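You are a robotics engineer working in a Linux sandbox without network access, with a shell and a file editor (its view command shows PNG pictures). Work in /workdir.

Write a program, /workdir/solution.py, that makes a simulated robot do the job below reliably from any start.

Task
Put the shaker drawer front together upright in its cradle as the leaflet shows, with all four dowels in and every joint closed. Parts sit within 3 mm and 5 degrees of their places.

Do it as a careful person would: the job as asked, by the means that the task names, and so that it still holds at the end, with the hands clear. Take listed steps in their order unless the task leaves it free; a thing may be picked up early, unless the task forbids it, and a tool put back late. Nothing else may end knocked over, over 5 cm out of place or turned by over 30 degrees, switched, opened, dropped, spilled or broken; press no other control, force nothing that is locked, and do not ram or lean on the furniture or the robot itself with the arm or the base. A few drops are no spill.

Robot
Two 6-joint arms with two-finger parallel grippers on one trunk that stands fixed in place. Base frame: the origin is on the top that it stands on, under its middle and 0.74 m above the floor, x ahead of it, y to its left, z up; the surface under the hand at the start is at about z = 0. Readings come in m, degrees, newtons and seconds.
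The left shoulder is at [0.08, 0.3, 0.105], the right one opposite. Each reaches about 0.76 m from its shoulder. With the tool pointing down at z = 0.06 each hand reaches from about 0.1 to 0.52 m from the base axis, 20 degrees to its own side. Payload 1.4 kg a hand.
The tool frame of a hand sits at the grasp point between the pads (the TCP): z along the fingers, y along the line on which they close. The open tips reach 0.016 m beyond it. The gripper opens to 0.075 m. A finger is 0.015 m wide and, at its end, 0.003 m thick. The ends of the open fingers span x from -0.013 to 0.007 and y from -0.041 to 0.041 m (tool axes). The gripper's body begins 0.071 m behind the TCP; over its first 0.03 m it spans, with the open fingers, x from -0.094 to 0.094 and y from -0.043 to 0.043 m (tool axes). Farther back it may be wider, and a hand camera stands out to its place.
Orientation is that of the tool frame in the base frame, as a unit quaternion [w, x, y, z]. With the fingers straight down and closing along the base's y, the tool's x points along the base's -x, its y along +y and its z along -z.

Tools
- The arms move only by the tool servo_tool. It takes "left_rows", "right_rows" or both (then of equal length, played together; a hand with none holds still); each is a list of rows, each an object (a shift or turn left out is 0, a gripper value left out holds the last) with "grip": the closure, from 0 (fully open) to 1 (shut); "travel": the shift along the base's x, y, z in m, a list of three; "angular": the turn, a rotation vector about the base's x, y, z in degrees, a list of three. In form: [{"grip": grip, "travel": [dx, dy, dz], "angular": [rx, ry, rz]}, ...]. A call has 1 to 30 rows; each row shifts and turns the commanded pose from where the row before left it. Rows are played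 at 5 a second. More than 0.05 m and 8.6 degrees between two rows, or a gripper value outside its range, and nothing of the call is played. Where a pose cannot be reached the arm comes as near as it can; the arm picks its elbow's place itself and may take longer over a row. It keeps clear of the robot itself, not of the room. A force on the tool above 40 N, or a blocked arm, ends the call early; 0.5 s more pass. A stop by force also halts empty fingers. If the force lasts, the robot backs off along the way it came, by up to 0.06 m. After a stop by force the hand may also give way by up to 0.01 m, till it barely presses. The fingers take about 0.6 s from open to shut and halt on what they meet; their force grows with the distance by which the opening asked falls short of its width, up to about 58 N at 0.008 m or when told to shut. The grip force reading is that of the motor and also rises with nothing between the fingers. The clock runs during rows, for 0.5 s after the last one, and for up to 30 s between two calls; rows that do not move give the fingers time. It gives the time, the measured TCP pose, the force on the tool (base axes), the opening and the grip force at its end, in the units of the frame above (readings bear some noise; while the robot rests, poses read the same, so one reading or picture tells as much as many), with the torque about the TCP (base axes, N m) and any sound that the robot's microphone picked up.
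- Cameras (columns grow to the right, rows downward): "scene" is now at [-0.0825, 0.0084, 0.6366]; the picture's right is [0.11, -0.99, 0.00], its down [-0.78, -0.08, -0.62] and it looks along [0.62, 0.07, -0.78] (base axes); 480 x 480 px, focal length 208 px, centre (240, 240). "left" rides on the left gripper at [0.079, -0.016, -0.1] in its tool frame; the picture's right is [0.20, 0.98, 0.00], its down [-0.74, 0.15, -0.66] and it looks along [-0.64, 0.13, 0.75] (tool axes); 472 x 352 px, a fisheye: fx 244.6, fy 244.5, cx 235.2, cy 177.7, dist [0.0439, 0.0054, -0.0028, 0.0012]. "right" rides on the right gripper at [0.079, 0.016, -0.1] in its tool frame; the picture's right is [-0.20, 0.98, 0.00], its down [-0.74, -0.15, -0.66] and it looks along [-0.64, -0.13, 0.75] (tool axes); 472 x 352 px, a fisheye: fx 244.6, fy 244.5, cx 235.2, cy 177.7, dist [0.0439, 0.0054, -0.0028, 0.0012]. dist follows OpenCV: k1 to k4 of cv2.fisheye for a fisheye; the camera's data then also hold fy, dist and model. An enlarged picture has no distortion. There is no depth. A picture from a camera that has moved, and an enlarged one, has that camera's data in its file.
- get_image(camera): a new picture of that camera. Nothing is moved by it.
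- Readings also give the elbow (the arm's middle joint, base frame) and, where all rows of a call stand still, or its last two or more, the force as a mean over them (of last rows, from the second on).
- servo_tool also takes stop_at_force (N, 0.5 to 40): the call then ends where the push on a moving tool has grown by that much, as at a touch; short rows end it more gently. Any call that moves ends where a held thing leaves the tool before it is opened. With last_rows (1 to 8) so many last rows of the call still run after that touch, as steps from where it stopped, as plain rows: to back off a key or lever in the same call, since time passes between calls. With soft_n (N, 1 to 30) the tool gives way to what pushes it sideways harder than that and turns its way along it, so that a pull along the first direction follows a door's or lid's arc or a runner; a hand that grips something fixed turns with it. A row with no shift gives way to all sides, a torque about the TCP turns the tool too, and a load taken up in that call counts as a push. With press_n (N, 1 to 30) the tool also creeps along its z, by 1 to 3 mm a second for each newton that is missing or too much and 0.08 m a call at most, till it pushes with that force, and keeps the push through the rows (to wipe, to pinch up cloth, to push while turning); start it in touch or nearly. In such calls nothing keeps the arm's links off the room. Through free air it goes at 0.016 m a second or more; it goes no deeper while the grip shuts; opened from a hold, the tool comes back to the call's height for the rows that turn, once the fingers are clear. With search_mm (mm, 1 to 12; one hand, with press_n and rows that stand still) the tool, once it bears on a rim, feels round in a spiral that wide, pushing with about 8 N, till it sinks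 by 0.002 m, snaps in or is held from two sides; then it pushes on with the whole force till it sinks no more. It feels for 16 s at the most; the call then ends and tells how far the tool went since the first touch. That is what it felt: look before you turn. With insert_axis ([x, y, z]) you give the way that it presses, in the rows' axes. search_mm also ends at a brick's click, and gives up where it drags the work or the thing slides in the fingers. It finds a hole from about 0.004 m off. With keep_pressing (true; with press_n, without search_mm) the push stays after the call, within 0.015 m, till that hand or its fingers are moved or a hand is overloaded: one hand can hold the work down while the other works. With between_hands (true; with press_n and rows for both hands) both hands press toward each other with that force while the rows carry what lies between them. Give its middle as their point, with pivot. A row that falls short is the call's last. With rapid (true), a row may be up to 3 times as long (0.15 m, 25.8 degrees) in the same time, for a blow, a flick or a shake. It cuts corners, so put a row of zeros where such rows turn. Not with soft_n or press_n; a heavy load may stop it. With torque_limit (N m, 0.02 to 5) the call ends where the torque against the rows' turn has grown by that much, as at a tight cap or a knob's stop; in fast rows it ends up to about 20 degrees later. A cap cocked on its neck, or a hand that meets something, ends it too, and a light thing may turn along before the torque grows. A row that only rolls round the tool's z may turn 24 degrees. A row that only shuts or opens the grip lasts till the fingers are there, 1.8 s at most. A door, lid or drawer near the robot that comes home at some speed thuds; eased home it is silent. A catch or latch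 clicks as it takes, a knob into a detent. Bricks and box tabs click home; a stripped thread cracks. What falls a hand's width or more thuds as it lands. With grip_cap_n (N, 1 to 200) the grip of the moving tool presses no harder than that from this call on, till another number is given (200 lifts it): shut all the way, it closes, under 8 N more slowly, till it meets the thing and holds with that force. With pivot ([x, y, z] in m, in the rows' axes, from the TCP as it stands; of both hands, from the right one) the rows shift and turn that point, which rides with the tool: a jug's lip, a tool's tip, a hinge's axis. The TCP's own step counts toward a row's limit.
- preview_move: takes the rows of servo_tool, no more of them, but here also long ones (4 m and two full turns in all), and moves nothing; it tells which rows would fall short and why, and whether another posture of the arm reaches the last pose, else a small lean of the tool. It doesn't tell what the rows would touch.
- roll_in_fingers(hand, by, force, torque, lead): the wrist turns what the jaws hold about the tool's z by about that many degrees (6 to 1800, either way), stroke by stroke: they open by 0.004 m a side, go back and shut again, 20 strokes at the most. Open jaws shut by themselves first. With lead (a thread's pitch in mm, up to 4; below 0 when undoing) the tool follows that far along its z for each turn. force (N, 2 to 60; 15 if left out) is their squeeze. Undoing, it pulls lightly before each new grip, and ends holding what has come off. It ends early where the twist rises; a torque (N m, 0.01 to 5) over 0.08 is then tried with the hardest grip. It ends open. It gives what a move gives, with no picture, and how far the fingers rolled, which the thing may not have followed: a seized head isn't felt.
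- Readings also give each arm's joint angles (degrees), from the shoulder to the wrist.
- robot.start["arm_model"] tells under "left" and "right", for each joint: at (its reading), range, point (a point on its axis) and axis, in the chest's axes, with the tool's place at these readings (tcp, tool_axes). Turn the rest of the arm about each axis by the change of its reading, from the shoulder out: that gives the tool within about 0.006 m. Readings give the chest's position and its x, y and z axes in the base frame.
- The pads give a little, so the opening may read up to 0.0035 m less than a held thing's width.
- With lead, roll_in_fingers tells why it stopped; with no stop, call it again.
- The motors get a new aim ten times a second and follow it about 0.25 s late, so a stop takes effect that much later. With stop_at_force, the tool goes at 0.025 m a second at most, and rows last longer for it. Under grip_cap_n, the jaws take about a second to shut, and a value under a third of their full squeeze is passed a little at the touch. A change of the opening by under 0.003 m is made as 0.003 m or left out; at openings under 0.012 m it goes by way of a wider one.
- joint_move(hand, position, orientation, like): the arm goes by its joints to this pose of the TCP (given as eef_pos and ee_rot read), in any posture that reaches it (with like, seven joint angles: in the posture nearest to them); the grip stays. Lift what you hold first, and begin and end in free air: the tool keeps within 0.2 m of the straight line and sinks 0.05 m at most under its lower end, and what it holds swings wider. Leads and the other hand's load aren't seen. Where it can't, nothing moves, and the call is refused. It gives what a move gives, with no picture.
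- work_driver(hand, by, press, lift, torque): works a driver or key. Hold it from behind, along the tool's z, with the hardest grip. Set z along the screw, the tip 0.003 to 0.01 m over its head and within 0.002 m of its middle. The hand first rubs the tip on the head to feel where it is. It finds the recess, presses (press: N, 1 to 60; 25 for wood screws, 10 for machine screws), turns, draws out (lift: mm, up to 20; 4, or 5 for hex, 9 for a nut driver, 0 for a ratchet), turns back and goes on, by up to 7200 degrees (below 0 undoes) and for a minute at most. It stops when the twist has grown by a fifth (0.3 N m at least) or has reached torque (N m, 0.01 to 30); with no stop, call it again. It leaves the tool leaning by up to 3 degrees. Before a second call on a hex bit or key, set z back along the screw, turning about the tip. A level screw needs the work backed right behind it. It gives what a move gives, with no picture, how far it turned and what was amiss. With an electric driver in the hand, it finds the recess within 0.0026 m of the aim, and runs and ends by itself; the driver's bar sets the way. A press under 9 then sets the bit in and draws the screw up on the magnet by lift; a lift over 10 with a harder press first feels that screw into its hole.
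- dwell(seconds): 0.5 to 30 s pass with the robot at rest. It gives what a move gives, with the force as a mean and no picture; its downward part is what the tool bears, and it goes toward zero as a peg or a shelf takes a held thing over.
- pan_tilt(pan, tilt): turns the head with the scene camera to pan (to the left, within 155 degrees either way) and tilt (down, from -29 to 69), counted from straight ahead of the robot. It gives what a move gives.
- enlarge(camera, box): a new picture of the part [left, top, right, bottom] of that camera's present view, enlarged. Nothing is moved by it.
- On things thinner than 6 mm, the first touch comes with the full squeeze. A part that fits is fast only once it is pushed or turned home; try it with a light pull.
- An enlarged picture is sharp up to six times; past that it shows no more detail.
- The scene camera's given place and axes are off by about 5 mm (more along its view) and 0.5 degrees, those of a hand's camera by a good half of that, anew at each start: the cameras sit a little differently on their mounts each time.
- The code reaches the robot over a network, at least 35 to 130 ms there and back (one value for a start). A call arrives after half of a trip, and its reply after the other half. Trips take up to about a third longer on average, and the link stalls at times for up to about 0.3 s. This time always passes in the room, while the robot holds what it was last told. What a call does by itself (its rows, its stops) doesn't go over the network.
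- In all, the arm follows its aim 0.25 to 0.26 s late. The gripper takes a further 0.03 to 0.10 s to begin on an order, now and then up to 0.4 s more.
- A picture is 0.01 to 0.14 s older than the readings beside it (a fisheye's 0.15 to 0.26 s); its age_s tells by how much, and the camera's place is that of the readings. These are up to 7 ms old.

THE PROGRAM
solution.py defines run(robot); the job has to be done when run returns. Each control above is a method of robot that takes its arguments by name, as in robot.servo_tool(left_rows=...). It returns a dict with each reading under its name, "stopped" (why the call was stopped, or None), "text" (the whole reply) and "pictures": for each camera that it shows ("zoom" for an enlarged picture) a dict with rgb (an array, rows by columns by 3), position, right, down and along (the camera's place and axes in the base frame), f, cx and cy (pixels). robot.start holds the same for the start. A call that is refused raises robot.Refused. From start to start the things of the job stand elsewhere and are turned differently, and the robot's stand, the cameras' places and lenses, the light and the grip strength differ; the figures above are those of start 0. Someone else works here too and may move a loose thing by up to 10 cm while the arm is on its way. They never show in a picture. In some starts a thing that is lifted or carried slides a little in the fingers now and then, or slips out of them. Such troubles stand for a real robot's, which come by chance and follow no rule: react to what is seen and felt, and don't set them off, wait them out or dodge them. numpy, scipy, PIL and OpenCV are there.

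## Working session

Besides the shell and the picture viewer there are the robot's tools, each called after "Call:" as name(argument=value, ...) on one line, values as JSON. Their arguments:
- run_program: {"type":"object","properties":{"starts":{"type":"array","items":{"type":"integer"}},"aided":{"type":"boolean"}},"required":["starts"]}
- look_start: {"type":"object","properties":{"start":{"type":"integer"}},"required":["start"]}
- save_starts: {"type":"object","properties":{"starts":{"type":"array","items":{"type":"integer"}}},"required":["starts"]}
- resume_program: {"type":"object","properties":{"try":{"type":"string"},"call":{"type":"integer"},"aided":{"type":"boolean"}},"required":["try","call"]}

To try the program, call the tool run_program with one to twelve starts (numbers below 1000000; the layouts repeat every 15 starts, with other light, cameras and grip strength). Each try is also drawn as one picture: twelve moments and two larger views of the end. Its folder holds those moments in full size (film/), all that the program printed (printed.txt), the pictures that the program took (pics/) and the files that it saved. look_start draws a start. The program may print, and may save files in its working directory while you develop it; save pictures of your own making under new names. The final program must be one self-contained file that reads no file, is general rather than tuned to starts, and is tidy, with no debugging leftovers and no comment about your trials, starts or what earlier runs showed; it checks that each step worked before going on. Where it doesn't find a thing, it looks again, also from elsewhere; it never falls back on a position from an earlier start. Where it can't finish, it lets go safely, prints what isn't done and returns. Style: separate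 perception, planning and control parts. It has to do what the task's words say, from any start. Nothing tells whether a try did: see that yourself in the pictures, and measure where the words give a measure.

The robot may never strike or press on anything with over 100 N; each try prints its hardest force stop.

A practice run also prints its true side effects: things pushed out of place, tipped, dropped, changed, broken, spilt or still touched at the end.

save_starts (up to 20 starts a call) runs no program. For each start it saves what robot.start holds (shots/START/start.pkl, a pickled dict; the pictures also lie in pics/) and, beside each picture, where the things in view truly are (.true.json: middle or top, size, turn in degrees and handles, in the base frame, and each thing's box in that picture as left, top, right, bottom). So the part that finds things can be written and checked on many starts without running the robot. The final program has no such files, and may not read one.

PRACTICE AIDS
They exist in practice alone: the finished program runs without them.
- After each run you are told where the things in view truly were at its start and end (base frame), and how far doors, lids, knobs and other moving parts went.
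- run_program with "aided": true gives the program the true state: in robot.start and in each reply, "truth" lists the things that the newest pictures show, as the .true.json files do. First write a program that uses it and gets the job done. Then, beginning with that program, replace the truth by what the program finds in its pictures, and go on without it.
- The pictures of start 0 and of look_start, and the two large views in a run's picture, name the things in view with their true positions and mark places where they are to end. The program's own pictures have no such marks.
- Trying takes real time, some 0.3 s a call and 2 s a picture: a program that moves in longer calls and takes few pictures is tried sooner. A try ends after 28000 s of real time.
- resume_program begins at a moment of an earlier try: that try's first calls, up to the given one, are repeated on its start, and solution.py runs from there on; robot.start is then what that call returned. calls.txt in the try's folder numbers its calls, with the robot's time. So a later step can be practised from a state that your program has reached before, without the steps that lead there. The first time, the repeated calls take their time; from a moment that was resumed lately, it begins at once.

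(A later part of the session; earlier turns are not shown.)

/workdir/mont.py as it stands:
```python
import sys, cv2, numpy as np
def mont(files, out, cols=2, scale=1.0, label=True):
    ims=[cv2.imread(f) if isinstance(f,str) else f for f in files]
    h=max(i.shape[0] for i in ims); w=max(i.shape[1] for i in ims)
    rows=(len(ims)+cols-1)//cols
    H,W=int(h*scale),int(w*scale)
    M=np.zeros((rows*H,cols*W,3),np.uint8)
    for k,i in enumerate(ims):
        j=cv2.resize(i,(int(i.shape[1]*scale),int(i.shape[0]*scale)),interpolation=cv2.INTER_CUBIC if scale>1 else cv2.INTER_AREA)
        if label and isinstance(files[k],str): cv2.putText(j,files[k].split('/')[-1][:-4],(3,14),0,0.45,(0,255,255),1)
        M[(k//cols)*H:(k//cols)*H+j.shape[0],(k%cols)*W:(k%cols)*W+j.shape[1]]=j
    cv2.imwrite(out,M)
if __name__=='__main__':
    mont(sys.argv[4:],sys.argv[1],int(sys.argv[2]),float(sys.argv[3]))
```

```bash
cd /workdir; for s in 17 19 20 24 28 30; do echo "=== $s"; grep -E "^(==|left|slid|slide|@.*(handed|offered)|as held|hop . [1-9])|STOP|heard" runs/021_start$s/printed.txt | cut -c1-130 | awk '{printf "%s ; ", $0} /^left/{print ""}' | sed 's/  */ /g; s/\([0-9]\.[0-9][0-9]\)[0-9]*/\1/g' | cut -c1-600; done
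```

```text
=== 17
== bottom rail left 0.12 [0. 0. 6.] 165 0.01 ; as held 0.07 detour 2.54 ; left [-0.3 -0.4 0.5 0. 0.2 0. ] ; 
== first lower dowel left 1.44 [ 0. 0. 15.5] 155 0.00 ; as held 1.57 detour 4.44 ; left [-0. 0.5 -2.3 -0.1 -0. 0.1] ; 
== second lower dowel right 1.14 [ 0. 0. 15.5] 165 0.00 ; as held 0.96 detour 3.60 ; left [-0.4 -0.2 -1. 0.3 -0.3 0.4] ; 
== first stile left 0.12 [ 0. 0. 30.] 160 0.05 ; as held 0.03 detour 4.81 ; left [-0.6 0.1 0.1 -0.1 0.1 -0.1] ; 
== second stile left 1.34 [ 0. 0. 30.] 135 0.05 ; as held 1.38 detour 2.57 ; left [ 0.9 1.1 -0.8 1.3 0.2 -0.1] ; 
== muntin left 0.13 [ 0. 0. 30.] 160 0.04 ; as held 0.08 detour 2.86 ; left [-1.3 -0.5 -0.2 -0.3 0.1 0. ] ; 
slide [-3. 1.1 0.2 -0.1 0.2 18.3] ; slid [ 1.1 2.5 -0. 0. -0. 14.2] ; == first panel right 1.28 [-14. 0. 30.] 135 0.00 ; as held 1.10 detour 6.09 ; slid [ 0.6 0. -0.1 0. -0.2 -0.1] ; slid [-0.4 0.1 -0.1 -0.1 -0.1 -0. ] ; slid [-0.2 0. 0.1 -0.1 -0.2 -0.1] ; slid [-0.3 0. -0.4 -0.1 1.6 -0. ] ; left [ 0.2 -0.6 0.7 -0.6 0.3 -0.2] ; 
== second panel right 6.87 [-14. 0. 42.] 135 0.00 ; as held inf detour 4.50 ; @399 offered ; @416 handed ; as held 1.67 detour 4.68 ; slid [-0.6 0.1 3.6 0.3 -0.8 0. ] ; slid [ 0.5 -0.1 -0.9 -0. -0.5 0. ] ; left [-0.6 -0.2 0.9 0.4 -0.4 -0.1] ; 
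== first upper dowel left 1.98 [ 0. 0. 15.5] 135 0.00 ; as held 2.16 detour 4.83 ; left [-0.3 1.3 2.5 3.3 -0.6 -0.9] ; 
== second upper dowel right 1.24 [ 0. 0. 15.5] 150 0.00 ; as held 1.08 detour 3.96 ; slid [ 0.1 0. 0.2 0.1 0.4 -0.1] ; left [ 1.2 -0.5 -0.9 2.2 0.7 1.5] ; 
== top rail right 1.43 [ 0. 0. -6.] 30 0.01 ; as held 0.82 detour 3.88 ; hop 0 1 ; slid [ 0.1 -0.1 0. -0.1 0.3 0.2] ; hop 0 2 ; left [ 0.4 0.3 -0.5 -0.1 -0. 0.3] ; 
=== 19
== bottom rail left 0.28 [0. 0. 6.] 165 0.01 ; as held 0.08 detour 2.58 ; slid [ 0.7 0.1 -0.8 -0.2 -0.1 -0. ] ; left [-0.4 -0.4 0.3 -0.1 0.1 0.1] ; 
== first lower dowel left 1.79 [ 0. 0. 15.5] 140 0.00 ; slid [ 0.7 1.7 -0.9 5. -2.6 0.1] ; as held 1.42 detour 4.68 ; slid [-0.1 0.4 0.2 0.6 0.1 -0. ] ; left [-1.1 0.1 -2.1 -2.8 0.6 0.1] ; 
== second lower dowel right 1.01 [ 0. 0. 15.5] 165 0.00 ; as held 0.92 detour 3.67 ; left [ 0.1 -0.2 -1.9 0.1 -0.2 0.1] ; 
== first stile left 0.28 [ 0. 0. 30.] 150 0.05 ; as held 0.25 detour 5.01 ; slid [-0.1 -0.5 0.4 0.7 -0. 0.1] ; left [-0. -1.2 -0.6 3.5 1.3 -1.1] ; 
== second stile left 1.6 [ 0. 0. 30.] 130 0.05 ; as held 1.73 detour 2.56 ; slid [ 0. 0.1 0.2 -0.1 -0. 0. ] ; left [ 1. 1. -0.6 1. 0.3 -0.1] ; 
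== muntin left 0.12 [ 0. 0. 30.] 160 0.04 ; as held 0.07 detour 3.14 ; left [-0.4 -1.9 -1.4 5. 0.4 0.1] ; 
== first panel right 2.09 [14. -0. 42.] 125 0.00 ; as held 1.93 detour 6.94 ; slid [ 3.3 -0.3 -0. -0.2 -3.3 -0.1] ; hop 0 1 ; slid [ 0.7 0.1 -0.1 0.1 -3.2 -0.1] ; hop 1 1 ; slid [ 0.7 -0. 0.2 0.1 0.5 0.1] ; hop 0 2 ; slid [-1.4 -0. -0.8 0.1 -0.4 0. ] ; slid [ 0.5 -0. 0.2 -0. -0.6 -0.1] ; hop 1 2 ; slid [ 1.1 -0. 0. 0. 0.2 0.2] ; left [ 0.5 0.7 -0.9 -0.4 0.1 -0.1] ; 
== second panel right 2.95 [14. -0. 42.] 120 0.00 ; as held 2.86 detour 5.38 ; slid [ 0.3 0.1 -4.4 0.1 -1.6 -0.2] ; slid [ 0.6 -0.1 0.2 -0. -0.1 -0.1] ; slid [ 0.4 -0. -0. -0.1 0.1 -0.1] ; slid [-0.3 0. 0.1 -0. -0.2 -0. ] ; slid [ 0.3 -0.1 -0. -0. 0.2 -0.1] ; hop 0 1 ; slid [-2.7 0. 0.4 0. 3.3 -0. ] ; slid [-2.8 -0. 0.4 0. 2.9 0.1] ; slid [-2.4 -0. 0.8 0. 4.3 0.1] ; hop 0 2 ; slid [-5.5 0.3 0.9 0.3 3.2 -0.1] ; slid [ 0.5 -0. 8.1 -0.1 2.4 -0.2] ; slid [-0.6 0.1 3. -0.1 0.4 -0.3] ; slid [ 2.5 0.1 -2.1 0.2 -4.9 -0.1] ; slid [ 1.4 -0. -4.9 -0.1 -1.9 -0.1] ; left [ 11.2 10.6 -20.8 2.4 -2.6 -2.1] ; 
== first upper dowel left 2.24 [ 0. 0. 15.5] 140 0.00 ; as held 2.67 detour 5.83 ; slid [-2.8 -1.2 3.3 -1.6 3.7 0.1] ; slid [-0.3 -0.2 -0.4 -0.3 0.7 0.1] ; slid [-0.7 -0.2 -0.4 -0. 0.2 0. ] ; left [-0.5 1.2 -2.4 0.1 -0.3 0.4] ; 
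== second upper dowel right 1.15 [ 0. 0. 15.5] 150 0.00 ; as held 1.19 detour 3.87 ; left [-0.1 0.6 -2.9 1. 0.5 0.8] ; 
== top rail left 3.64 [-20. -0. -6.] 30 0.01 ; slid [ 9.3 0.1 13.8 -0.3 1.7 0. ] ; as held inf detour 6.08 ; slid [ 1.9 -0.2 5.7 0.1 -1.1 -0.1] ; @795 offered ; @811 handed ; as held 3.58 detour 5.86 ; slid [-16.9 -0.4 -0.2 0.1 0.4 0.2] ; slid [-0.5 0.4 -0.7 0.1 -0.3 -0.2] ; slid [ 0.7 0.1 -0.3 -0.2 -0. -0. ] ; 
=== 20
== bottom rail left 0.2 [0. 0. 6.] 165 0.01 ; as held 0.08 detour 2.58 ; left [-0.4 -0.1 0.4 -0.1 0.1 -0. ] ; 
== first lower dowel left 1.96 [ 0. 0. 15.5] 135 0.00 ; as held 1.97 detour 4.65 ; left [-1. -0.4 -1.7 -0.2 0.1 -0.4] ; 
== second lower dowel right 1.02 [ 0. 0. 15.5] 165 0.00 ; as held 1.23 detour 3.66 ; left [-0.1 0. -0.7 0.8 -0.3 -0.1] ; 
== first stile left 0.34 [ 0. 0. 30.] 150 0.05 ; as held 0.25 detour 5.00 ; left [-0. -1.7 -0.4 4.2 1.3 -1.1] ; 
== second stile left 1.51 [ 0. 0. 30.] 130 0.05 ; as held 1.49 detour 2.56 ; slid [-0. -0.4 0.1 0.6 0.1 0. ] ; left [ 0.6 0.1 -0. 0.3 0. 0.1] ; 
== muntin left 0.1 [ 0. 0. 30.] 160 0.04 ; as held 0.07 detour 3.04 ; left [-0.6 -0.7 -0.5 -0.5 -0.1 -0.3] ; 
== first panel right 1.95 [14. -0. 30.] 130 0.00 ; as held 1.94 detour 6.63 ; slid [-0.8 0.2 -1.1 0.4 0.5 -0.1] ; slid [ 1. -0.1 1.3 -0.1 -0.2 0. ] ; hop 0 1 ; hop 1 1 ; left [-0.7 0.2 -0.7 -0.6 -0.1 -0.2] ; 
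slide [ 1. 1.9 0.2 0.2 0.1 -12.5] ; slid [ -2.4 1. -0. 0. -0. -15.2] ; == second panel right 2.96 [14. -0. 42.] 125 0.00 ; slid [-1. 0.2 -1.2 0.2 -1.6 -0.1] ; as held 2.06 detour 5.26 ; slid [ 0.1 -0. 0.2 -0.1 1.2 -0.1] ; slid [-0.2 0. 0.2 -0. 0.1 -0.1] ; slid [ 0.2 0. -0.7 -0. 0.3 -0. ] ; left [-0. -0.9 0.3 -0.5 0.2 -0.4] ; 
== first upper dowel left 2.58 [ 0. 0. 15.5] 125 0.00 ; as held 2.79 detour 5.33 ; left [-0.8 0.6 3.7 0.7 -0.6 0.4] ; 
== second upper dowel right 1.29 [ 0. 0. 15.5] 155 0.00 ; as held 1.38 detour 4.19 ; slid [-0.1 0. -0.1 -0.1 0.2 0.1] ; slid [-0. -0. 0.3 0.5 1.3 -0.1] ; left [ 0.3 -0.7 4. 0.7 2.4 -1.5] ; 
== top rail left 3.48 [-20. -0. -6.] 30 0.01 ; as held 3.14 detour 6.03 ; slid [ 3. -0.1 -1. 0.1 -0.3 -0.1] ; slid [-0.9 -0. 0. -0.1 0. -0. ] ; slid [-0.7 0. 0.5 0.1 -1.2 0.2] ; slid [-0.6 -0. -0.2 0. -0.7 -0.1] ; left [-0.4 -0.2 -1.3 -0.2 -0.5 0. ] ; 
=== 24
== bottom rail left 0.25 [0. 0. 6.] 170 0.01 ; as held 0.10 detour 2.58 ; left [-0.2 -0.2 0.4 0. 0.1 -0. ] ; 
== first lower dowel left 1.78 [ 0. 0. 15.5] 140 0.00 ; slid [ 2.6 1.6 2.9 2.4 -4.6 -0.1] ; as held 1.21 detour 4.62 ; slid [ 0.7 -2.8 2.1 -2.4 -0.5 -0. ] ; hop 0 1 ; slid [ 0. -0.1 0.1 -2.7 -0.5 0. ] ; left [-0.4 -0.4 -1.4 -1. -0.5 0.1] ; 
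== second lower dowel right 1.0 [ 0. 0. 15.5] 165 0.00 ; as held 1.06 detour 3.63 ; left [-0.1 -0.5 0. -0.4 -0.7 0.2] ; 
== first stile left 0.01 [ 0. 0. 30.] 165 0.05 ; as held 0.00 detour 5.00 ; left [-0.6 -0.6 0.1 -0.2 -0. -0.1] ; 
== second stile left 1.51 [ 0. 0. 30.] 130 0.05 ; as held 1.49 detour 2.56 ; slid [ 0. -0.1 0.1 0.3 0. -0. ] ; left [ 0.7 0.5 0.3 -0.2 -0.1 0.6] ; 
== muntin left 0.07 [ 0. 0. 30.] 160 0.04 ; as held 0.07 detour 3.04 ; slid [-0. -0. -0.2 -0.4 -0. -0.1] ; slid [-0.1 0.4 -0.1 0.1 0.1 0.1] ; left [-0.2 -1.7 -0.7 5.3 0.1 0.3] ; 
slide [ 4.7 3.3 0.3 0.1 0.2 19.3] ; slid [-2.1 -1.9 -0. -0. 0. 14.6] ; == first panel right 1.96 [-14. 0. 30.] 130 0.00 ; as held 1.81 detour 6.67 ; slid [ 0.4 -0. 0.4 -0.2 -0. -0.2] ; slid [ 2.5 0. -0.4 0.2 -3.8 0.1] ; slid [ 0.8 -0.1 0.7 -0.1 -0.4 -0.1] ; slid [ 0.3 -0. 0.2 0. -0.1 -0.1] ; hop 0 1 ; slid [ 2.1 -0. 1. 0.1 -3. 0.1] ; slid [-0.7 0.1 -0.4 0.1 -0.1 -0.1] ; slid [ 0.1 0. -0.1 -0. -0.1 -0.1] ; hop 0 2 ; hop 1 1 ; slid [-1.5 0.1 -0.5 0.2 0.3 0.3] ; left [2.5 0.8 1.2 0.5 0.5 0.2] ; 
== second panel right 4.34 [ 0. 0. 42.] 125 0.00 ; as held 4.57 detour 5.78 ; slid [-0.3 -0.1 0.1 -0. -0.2 -0.1] ; left [ 1.7 -0.3 0.2 -0.4 0.4 0.1] ; 
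== first upper dowel left 2.24 [ 0. 0. 15.5] 130 0.00 ; as held 2.02 detour 5.31 ; left [ 0.3 0.3 -0.8 0.6 -0.2 -0.3] ; 
== second upper dowel right 1.37 [ 0. 0. 15.5] 155 0.00 ; as held 1.57 detour 4.32 ; left [ 0.9 -0.3 5.5 0.5 2.6 2.4] ; 
== top rail left 2.77 [ 0. -0. -6.] 30 0.01 ; as held 2.56 detour 5.91 ; slid [-0.2 -0. -1.1 0.1 -0.3 -0.1] ; left [ 0.9 -0.1 -2.3 -0.1 0.3 -0. ] ; 
=== 28
== bottom rail left 0.2 [0. 0. 6.] 165 0.01 ; as held 0.07 detour 2.54 ; slid [ 2.7 0.2 -0.7 0.1 0.3 0.1] ; left [-0.4 -0.5 0.5 -0. 0.2 0. ] ; 
== first lower dowel left 1.27 [ 0. 0. 15.5] 160 0.00 ; as held 1.34 detour 4.43 ; left [-0.7 -0.6 -2.3 -2.3 0.1 0.2] ; 
== second lower dowel right 1.08 [ 0. 0. 15.5] 165 0.00 ; as held 1.44 detour 3.52 ; left [-0.4 -0.1 0.2 0. 0.2 -0.1] ; 
== first stile left 0.04 [ 0. 0. 30.] 160 0.05 ; as held 0.03 detour 4.91 ; left [-0.7 -0.6 0.1 -0.4 -0. -0.2] ; 
== second stile left 1.15 [ 0. 0. 30.] 135 0.05 ; as held 1.21 detour 2.56 ; slid [ 0.1 -0.2 -0.4 0.7 0.1 -0.2] ; left [ 0.7 0.7 -0.7 1.1 0.1 0.3] ; 
== muntin left 0.08 [ 0. 0. 30.] 160 0.04 ; as held 0.08 detour 3.00 ; slid [ 0. -0. 0. 0. 0. 0.1] ; slid [-0.1 -0. -0.1 -0.2 0. -0.1] ; left [-2.8 -0.5 -0.2 -0.2 0. 0.3] ; 
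== first panel right 1.51 [-14. 0. 30.] 135 0.00 ; as held 1.25 detour 6.24 ; slid [ 0.9 -0.1 0.3 0. 0.3 0. ] ; slid [ 0.4 -0.2 0.6 -0.1 -0.1 -0.1] ; slid [ 0. 0. 0.2 -0.1 0.2 0.1] ; slid [ 0.1 -0. 0.2 -0. 0.8 -0. ] ; left [-1.3 -0.4 -0.9 -1.1 0.2 -0.3] ; 
== second panel right 4.48 [28. 0. 18.] 140 0.00 ; as held inf detour 3.40 ; @397 offered ; @413 handed ; as held 0.57 detour 4.80 ; slid [-0. 0. -4. -0.1 -0. 0. ] ; slid [ 0.6 0.1 4.7 -0. 0.1 -0.1] ; slid [-0.9 0. 0.3 0. -0.1 0. ] ; slid [ 0.1 -0.1 -1.5 -0.1 0.2 0. ] ; left [-0.8 -0.7 -0.6 -0.8 -0.4 -0.2] ; 
== first upper dowel left 1.73 [ 0. 0. 15.5] 145 0.00 ; as held 2.16 detour 4.97 ; left [ 0.1 3.3 -2.9 5.4 0.1 -1.9] ; 
== second upper dowel right 1.34 [ 0. 0. 15.5] 150 0.00 ; as held 1.25 detour 3.87 ; left [1.4 0.6 1.8 2.6 0.8 1.9] ; 
== top rail left 0.62 [ 0. -0. -6.] 30 0.01 ; as held 0.48 detour 4.29 ; slid [ 0.6 0. -0.7 0.1 -0.2 0. ] ; left [-0.3 0.3 -1.8 -0.1 -0.5 -0.1] ; 
=== 30
== bottom rail left 0.27 [0. 0. 6.] 170 0.01 ; as held 0.11 detour 2.58 ; left [ 0.1 -0.1 0.2 0.1 0. -0.1] ; 
== first lower dowel right 2.17 [ 0. 0. 15.5] 130 0.00 ; as held 2.44 detour 3.48 ; left [ 0.3 0.1 -4.3 -0.1 -0.1 0. ] ; 
== second lower dowel right 1.01 [ 0. 0. 15.5] 165 0.00 ; as held 0.89 detour 3.72 ; left [ 0.4 -1.1 -1.5 -1.1 -0.3 0.3] ; 
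== first stile left 0.26 [ 0. 0. 30.] 150 0.05 ; as held 0.25 detour 5.03 ; left [ 0.7 -0.7 0.6 -0.2 -0.1 -0.2] ; 
== second stile left 1.71 [ 0. 0. 30.] 130 0.05 ; as held 1.67 detour 2.56 ; slid [ 0. 0.1 0. -0.1 -0. -0. ] ; slid [ 0.1 -0.2 -0. 0.5 0.1 -0. ] ; left [ 0. 0.1 0.1 -0.1 0. -0.1] ; 
== muntin left 0.3 [ 0. 0. 30.] 150 0.04 ; slid [-0.2 -0.6 0.1 -0.6 -0. -0.3] ; as held 0.30 detour 3.04 ; left [ 1. -1.9 -0.9 5.2 -0. 0.1] ; 
slide [ -4.7 -13.4 0.5 0.3 0.2 -8.6] ; slid [ 3.5 5.8 -0. -0. -0. -7.6] ; == first panel right 1.97 [14. -0. 30.] 130 0.00 ; as held 1.70 detour 6.73 ; slid [-2. 0.1 0.6 0.4 -0.3 0.2] ; slid [ 2.8 -0.1 -0.2 -0.3 -3.3 -0.2] ; slid [ 0.2 -0. -0.2 -0. -0.3 -0. ] ; slid [-1.3 -0.1 -0.1 -0.1 2.7 0.4] ; hop 1 1 ; hop 1 2 ; hop 1 3 ; slid [ 0.3 -0. 0.8 0. -0.4 0. ] ; slid [ 0.1 0. -0.5 0.1 -0.3 -0. ] ; slid [-0.3 -0. -0.2 -0. 0.6 0.1] ; left [-0.7 -0.4 -0.4 -0.6 0.2 0. ] ; 
== second panel right 3.29 [28. -0. 42.] 120 0.00 ; as held 3.42 detour 5.87 ; slid [-1.3 0. 0.5 0.1 -0.3 0.1] ; slid [-0.1 0.1 -0.4 -0.1 0. -0.1] ; slid [-0.4 0.1 0. 0.1 -0.3 -0.1] ; left [-0.1 -1. 0.4 -0.1 0.4 0.2] ; 
== first upper dowel left 3.23 [ 0. 0. 15.5] 130 0.00 ; as held 2.19 detour 5.37 ; slid [ 0. 2.5 0.3 -0.2 -0. 0. ] ; left [-0.5 -0.3 -2.2 -0.1 0. 0. ] ; 
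== second upper dowel right 1.34 [ 0. 0. 15.5] 150 0.00 ; as held 1.23 detour 4.30 ; left [ 0.5 -0.3 -1. 0.2 -0.1 -0. ] ; 
== top rail right 3.84 [60. -0. -6.] 30 0.01 ; as held 3.48 detour 8.41 ; slid [-0.1 -0. 0.3 -0.2 -0. -0. ] ; slid [ 0.2 -0.1 0.4 -0.1 -0.1 -0. ] ; hop 0 1 ; slid [-0. -0. 0.3 -0.1 -0.1 -0.1] ; slid [ 0.9 0.2 -0.2 0. 0.3 -0.2] ; 
```

View /workdir/runs/021_start19/film.png

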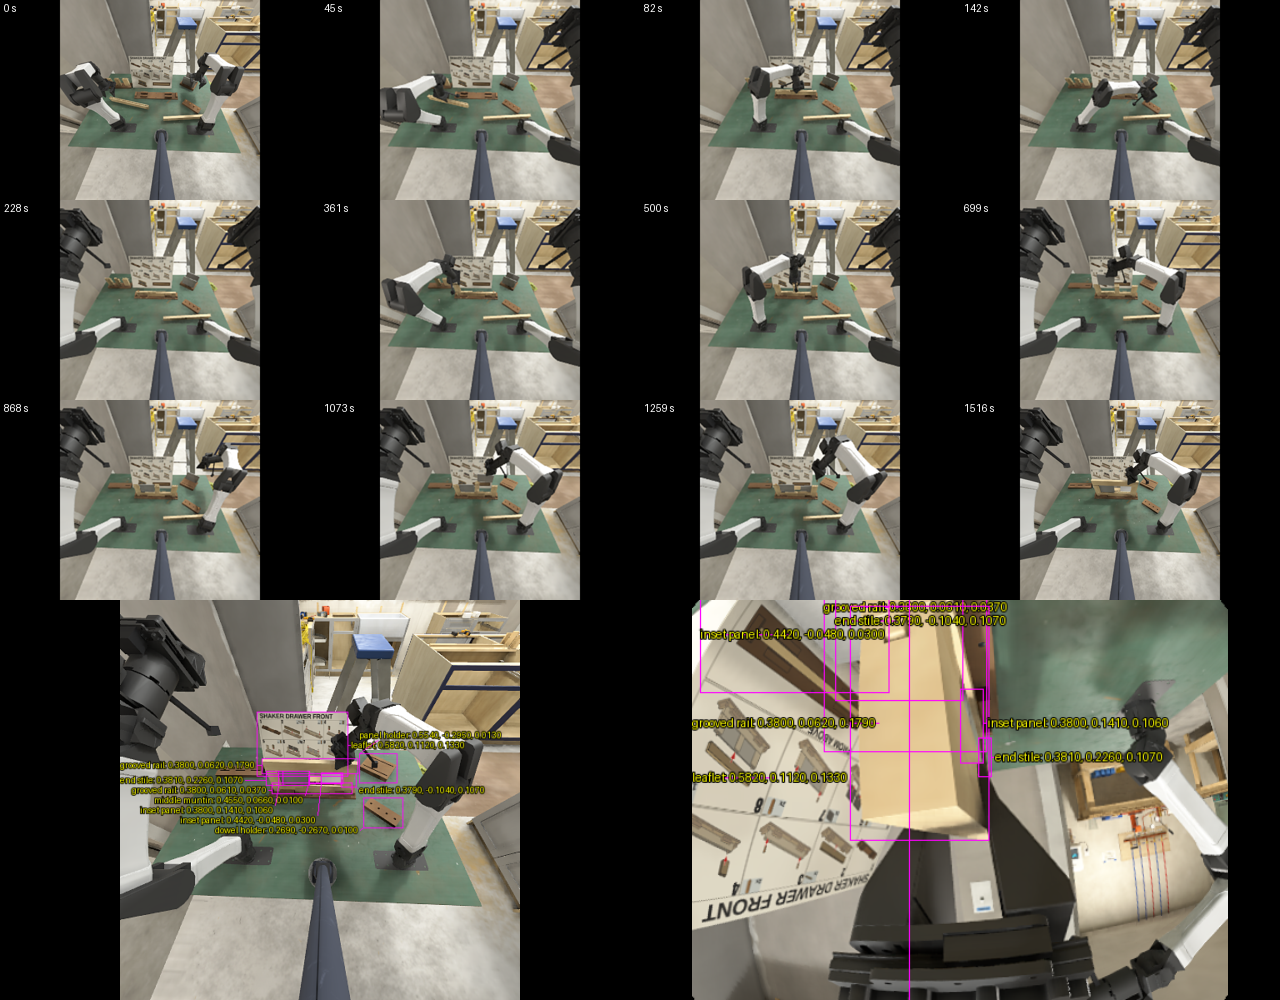

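```bash
cd /workdir && awk '/== second panel/,/^left/' runs/021_start19/printed.txt | sed 's/  */ /g' | cut -c1-200 | grep -v "^steer" | head -90
```

```text
== second panel right 2.95 [14. -0. 42.] 120 0.0058
 [525] fit tool 1.3mm 0.25° | lea:0.53/18 cra:0.70/9
 [528] fit tool 2.6mm 0.24° | lea:0.53/18 cra:0.91/10 pan:0.95/18 pan:0.86/13
groove False depth 0.025
shut 0.005 [-1.1 -0.2 -0.5]
 [537] fit tool 0.5mm 0.07° | lea:0.63/18 cra:0.92/11 pan:0.95/18 pan*:0.94/17
@537 picked
as held 2.8633711961177055 detour 5.389758385147754
slid [ 0.3 0.1 -4.4 0.1 -1.6 -0.2]
 [541] fit tool 2.5mm 0.31° | lea:0.75/54 cra:0.98/43 rai:0.97/69 sti:0.94/70 mun:0.54/64 pan:0.80/54 pan*:0.76/175 pan:0.93/14 sti:0.90/47
@541 over
slid [ 0.6 -0.1 0.2 -0. -0.1 -0.1]
 [545] fit tool 1.0mm 0.24° | lea:0.68/61 cra:0.90/80 rai:0.92/84 sti:0.90/39 mun:0.53/57 pan:0.88/32 pan*:0.74/167 pan:0.92/12 sti:0.90/47
look [-0.5 1.5 13.5] h [112.7 129.4] lean [-0.7 -8.3 -0. ] F [2.5 1.1 1.4]
hop 0 0
 [555] fit tool 1.4mm 0.12° | lea:0.73/63 cra:0.90/91 rai:0.96/77 sti:0.97/28 mun:0.62/47 pan:0.74/18 pan*:0.63/162 pan:0.92/12 sti:0.90/47
look [-0.3 -1.2 0.7] h [ 99.8 115.4] lean [-0.2 -7.7 0.2] F [1.3 0.7 0.8]
slid [ 0.4 -0. -0. -0.1 0.1 -0.1]
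 [563] fit tool 0.5mm 0.06° | lea:0.95/57 cra:0.89/89 rai:0.96/75 sti:0.90/29 mun:0.65/53 pan:0.82/21 pan*:0.56/165 pan:0.91/10 sti:0.90/47
look [-0.2 -0.5 2. ] h [101. 115.6] lean [-0.2 -7.2 -0.1] F [ 1. -0.1 0.3]
slid [-0.3 0. 0.1 -0. -0.2 -0. ]
 [571] fit tool 1.0mm 0.18° | lea:0.95/63 cra:0.92/86 rai:0.96/76 sti:0.93/29 mun:0.68/49 pan:0.75/19 pan*:0.63/160 pan:0.92/12 sti:0.90/47
look [-1.2 -1. 4.8] h [103.8 117.8] lean [-0.1 -7. 0.2] F [-2.1 -0.6 -3.4]
down [-1.4 -0.2 -7.4] h [ 91.6 106. ] lean [-0.1 -7.1 0.5] F [2.7 1. 2.4]
slid [ 0.3 -0.1 -0. -0. 0.2 -0.1]
 [575] fit tool 0.9mm 0.11° | lea:0.97/58 cra:0.94/97 rai:0.91/79 sti:0.96/27 mun:0.82/64 pan:0.68/18 pan*:0.80/160 pan:0.91/10 sti:0.87/37
look [-0.9 0. -8.1] h [ 91.1 105.1] lean [-0.2 -6.9 0.4] F [2.7 1. 2.4]
hop 1 0
 [582] fit tool 0.6mm 0.39° ?muntin | lea:0.95/37 cra:0.89/44 rai:0.95/39 pan*:0.89/80 pan:0.94/16 sti:0.89/43
look [-0. 1.5 2.9] h [ 92.2 101.2] lean [ 0.4 -4.4 0.3] F [-0.5 -0.4 -1.1]
 [589] fit tool 0.4mm 0.04° ?muntin | lea:0.95/36 cra:0.91/44 rai:0.97/38 pan*:0.91/79 pan:0.94/16 sti:0.86/43
look [0. 0.2 3.8] h [ 93.7 102.1] lean [ 0.5 -4.2 0. ] F [3. 1.2 0.3]
down [-0.3 -0.1 -1.1] h [97.5 98.1] lean [ 1.2 -0.3 -0.1] F [1.7 0.8 1.4]
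down [-1.1 0.8 -1.4] h [101.7 98.1] lean [1.5 1.8 0.2] F [ 1.1 -0.5 1.7]
 [593] fit tool 0.8mm 0.19° | lea:0.97/32 cra:0.81/36 rai:0.97/35 mun:0.60/44 pan*:0.90/82 pan:0.95/18 sti:0.90/47
look [-1.4 0.2 -1.3] h [101.7 98.3] lean [1.6 1.7 0.5] F [ 1.1 -0.5 1.7]
hop 0 1
 [605] fit tool 1.3mm 0.28° | lea:0.98/55 cra:0.93/84 rai:0.95/60 sti:0.86/41 mun:0.63/51 pan:0.85/19 pan*:0.69/163 sti:0.86/48
look [-9.6 -0.1 8.1] h [107.1 121.1] lean [ 0.3 -6.9 -0.5] F [-3. -2.1 -1. ]
slid [-2.7 0. 0.4 0. 3.3 -0. ]
 [613] fit tool 1.9mm 0.42° | lea:0.99/70 cra:0.94/82 sti:0.83/11 rai:0.91/63 sti:0.92/36 mun:0.56/54 pan*:0.58/170 sti:0.84/48
look [-9.3 -0.2 8.3] h [106.6 113.8] lean [-0.1 -3.5 0.2] F [3. 1. 5.]
slid [-2.8 -0. 0.4 0. 2.9 0.1]
 [619] fit tool 0.4mm 0.13° ?muntin | lea:0.98/63 cra:0.94/97 rai:0.95/60 sti:0.90/29 pan*:0.67/174 sti:0.86/48
look [-6.1 0. 8.4] h [106.9 116.2] lean [ 0.2 -4.6 0.1] F [-1.9 0.5 1.7]
down [-4.5 0.1 2.9] h [101.4 109.6] lean [ 0.8 -4.1 -0.1] F [-1.5 -1.5 7.4]
down [-5.6 6.8 2.3] h [100.6 107.2] lean [ 2.3 -3.3 -0.2] F [ 0.6 -1. 10.3]
slid [-2.4 -0. 0.8 0. 4.3 0.1]
 [624] fit tool 1.7mm 0.40° ?muntin | lea:0.95/40 cra:0.96/97 rai:0.96/69 sti:0.59/26 pan:0.91/34 pan*:0.76/172 sti:0.82/48
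look [-11.2 7. 8.5] h [107.1 105.3] lean [ 2.7 0.9 -0.3] F [ 0.6 -1. 10.3]
hop 0 2
 [627] fit tool 0.4mm 0.06° | lea:0.93/42 cra:0.93/96 rai:0.96/73 sti:0.85/26 mun:0.55/84 pan:0.92/35 pan*:0.70/174 sti:0.79/47
look [-11.8 6.3 9.6] h [106.9 104.5] lean [ 2.6 1.2 -0.3] F [ 0.6 -1. 10.3]
 [630] fit tool 0.1mm 0.03° | lea:0.91/42 cra:0.95/96 rai:0.96/81 sti:0.86/27 mun:0.53/77 pan:0.95/20 pan*:0.69/174 sti:0.79/46
look [-12.2 6.3 9.8] h [107.1 104.2] lean [ 2.7 1.4 -0.3] F [ 0.6 -1. 10.3]
 [633] fit tool 0.2mm 0.04° | lea:0.95/41 cra:0.94/97 rai:0.96/74 sti:0.89/26 mun:0.54/75 pan:0.88/24 pan*:0.68/173 sti:0.77/46
look [-12.4 6.4 9.8] h [107. 103.8] lean [ 2.6 1.6 -0.3] F [ 0.6 -1. 10.3]
down [-13.5 24.2 5.2] h [101.8 96.2] lean [ 6.4 2.7 -1.3] F [ 0.1 -3.4 9.1]
down [-10. 54.7 -21.9] h [74.7 73.3] lean [10.1 0.5 -2.3] F [ 2.7 -0.3 4.2]
slid [-5.5 0.3 0.9 0.3 3.2 -0.1]
 [638] fit tool 4.2mm 1.01° ?muntin ?panel | lea:0.80/44 cra:0.73/158 sti:0.90/9 rai:0.97/39 sti:0.98/43 pan:0.91/21 sti:0.75/50
look [-17.4 50.3 -18.9] h [79.9 72.2] lean [11.5 3.6 -2.3] F [ 2.7 -0.3 4.2]
@638 entered
lower [ 1.9 67.4 61.8] h [67.8 68. ] lean [11.4 -0.3 -2.5] F [6.5 2. 4.5]
slid [ 0.5 -0. 8.1 -0.1 2.4 -0.2]
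 [641] fit tool 1.9mm 0.23° ?muntin ?panel | lea:0.80/45 cra:0.86/132 rai:0.91/45 sti:0.20/9 pan*:0.57/93 pan:0.93/14 sti:0.76/50
look [ 0.3 66.9 70.2] h [78.7 73.3] lean [11.7 2.4 -2.6] F [6.5 2. 4.5]
lower [ 3.7 75.3 57.8] h [62.8 64.2] lean [12.3 -1. -2.8] F [7.5 1.4 3.5]
slid [-0.6 0.1 3. -0.1 0.4 -0.3]
 [645] fit tool 1.5mm 0.22° ?muntin ?panel | lea:0.82/50 cra:0.81/271 rai:0.58/68 sti:0.18/10 pan*:0.48/92 pan:0.93/14 sti:0.81/53
look [ 3.6 76.5 60. ] h [65.6 66.2] lean [12.1 -0.7 -3.1] F [7.5 1.4 3.5]
lower [20.8 82.4 38.9] h [40.9 48.1] lean [13. -4.1 -4.5] F [ 8.4 -0.1 2.2]
slid [ 2.5 0.1 -2.1 0.2 -4.9 -0.1]
 [649] fit tool 3.1mm 0.27° ?muntin ?panel ?panel | lea:0.81/57 cra:0.79/197 rai:0.60/80 sti:0.79/130 pan:0.95/19
look [24.6 87. 31. ] h [32.5 42.6] lean [13.2 -5.5 -4.4] F [ 8.4 -0.1 2.2]
lower [ 27.4 16.3 -13.3] h [-12.7 1.6] lean [ 1.6 -7.1 -1.3] F [4.5 2.1 0.7]
 [653] fit tool 3.5mm 0.87° ?leaflet ?muntin ?panel ?panel | cra:0.93/139 sti:0.50/13 sti:0.80/112 pan:0.84/18 dow:0.91/10 rai:0.93/28
look [ 29. 11.7 -14.5] h [-14.2 0.5] lean [ 0.7 -7.3 -1.4] F [4.5 2.1 0.7]
push 3.0 [ 26.8 12.8 -21.6] h [-19.7 -7.8] lean [ 1.9 -5.9 -1.5] F [ 0.4 -1.3 6.2]
slid [ 1.4 -0. -4.9 -0.1 -1.9 -0.1]
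 [657] fit tool 0.5mm 0.07° ?leaflet ?muntin ?panel ?panel | cra:0.93/181 sti:0.57/85 pan:0.83/17 dow:0.82/10 rai:0.97/32
look [ 30.4 12.9 -25.7] h [-25.9 -10.4] lean [ 1.9 -7.7 -1.7] F [ 0.4 -1.3 6.2]
eased [ 14.2 13.5 -28.7] h [-23.9 -17.6] lean [ 2.2 -3.1 -1.2] F [-0.3 -1.2 5.4]
 [664] fit tool 1.4mm 0.18° ?muntin ?panel | lea:0.50/19 cra:0.98/190 rai:0.83/29 sti:0.66/114 pan:0.69/15
left [ 11.2 10.6 -20.8 2.4 -2.6 -2.1]
```

```bash
cd /workdir && ls runs/021_start17/film | head -20; for s in 17 20 24 28 30; do ls runs/021_start$s/fits | tail -1; done
```

```text
00_0s.png
01_37s.png
02_80s.png
03_122s.png
04_186s.png
05_262s.png
06_410s.png
07_569s.png
08_745s.png
09_875s.png
10_1025s.png
11_1173s.png
0710.jpg
0772.jpg
0802.jpg
0700.jpg
0784.jpg
```

```bash
cd /workdir && awk '/== muntin/,/^left/' runs/021_start19/printed.txt | sed 's/  */ /g' | cut -c1-200 | tail -12; python mont.py view/a.jpg 1 0.75 runs/021_start19/fits/0{575,589,593}.jpg; python -c "
from PIL import Image; print(Image.open('view/a.jpg').size)"
```

```text
look [1.2 0.6 3.1] h [11.2 11.3] lean [ 0.4 -0.1 0.1] F [ 0.7 -0.2 -0.7]
steer [-0.5 0.8 4.8] h [12.9 13. ] lean [ 0.5 -0.2 -0.3] F [-2.4 1. -1.6]
 [313] fit tool 0.7mm 0.12° | lea:0.87/110 cra:0.91/155 rai:0.99/205 sti:0.92/37 mun*:0.75/98 sti:0.71/34
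look [0. 0.4 4.9] h [12.9 13. ] lean [ 0.5 -0.2 -0.4] F [-2.4 1. -1.6]
down [ 0.4 0.3 -5. ] h [3. 3.] lean [ 0.3 -0.1 -0.4] F [-1.3 -1.1 0.1]
@314 entered
push 3.0 [-0.1 -0.1 -8.3] h [-0.2 -0.3] lean [-0.1 0.2 -0.1] F [-1.9 1.4 2.6]
 [318] fit tool 0.4mm 0.07° | lea:0.88/110 cra:0.93/160 rai:0.99/198 sti:0.94/34 mun*:0.85/86 sti:0.64/32
look [-0.3 -0.1 -8.4] h [-0.4 -0.5] lean [-0.3 0.1 -0. ] F [-1.9 1.4 2.6]
eased [ 0.2 -0.4 -8.8] h [-0.9 -0.8] lean [-0.1 -0.2 -0.1] F [ 1.3 -1.8 1.7]
 [324] fit tool 0.8mm 0.27° | lea:0.88/111 cra:0.90/153 rai:0.99/175 sti:0.93/43 mun:0.50/109 sti:0.68/37
left [-0.4 -1.9 -1.4 5. 0.4 0.1]
(1620, 1620)
```

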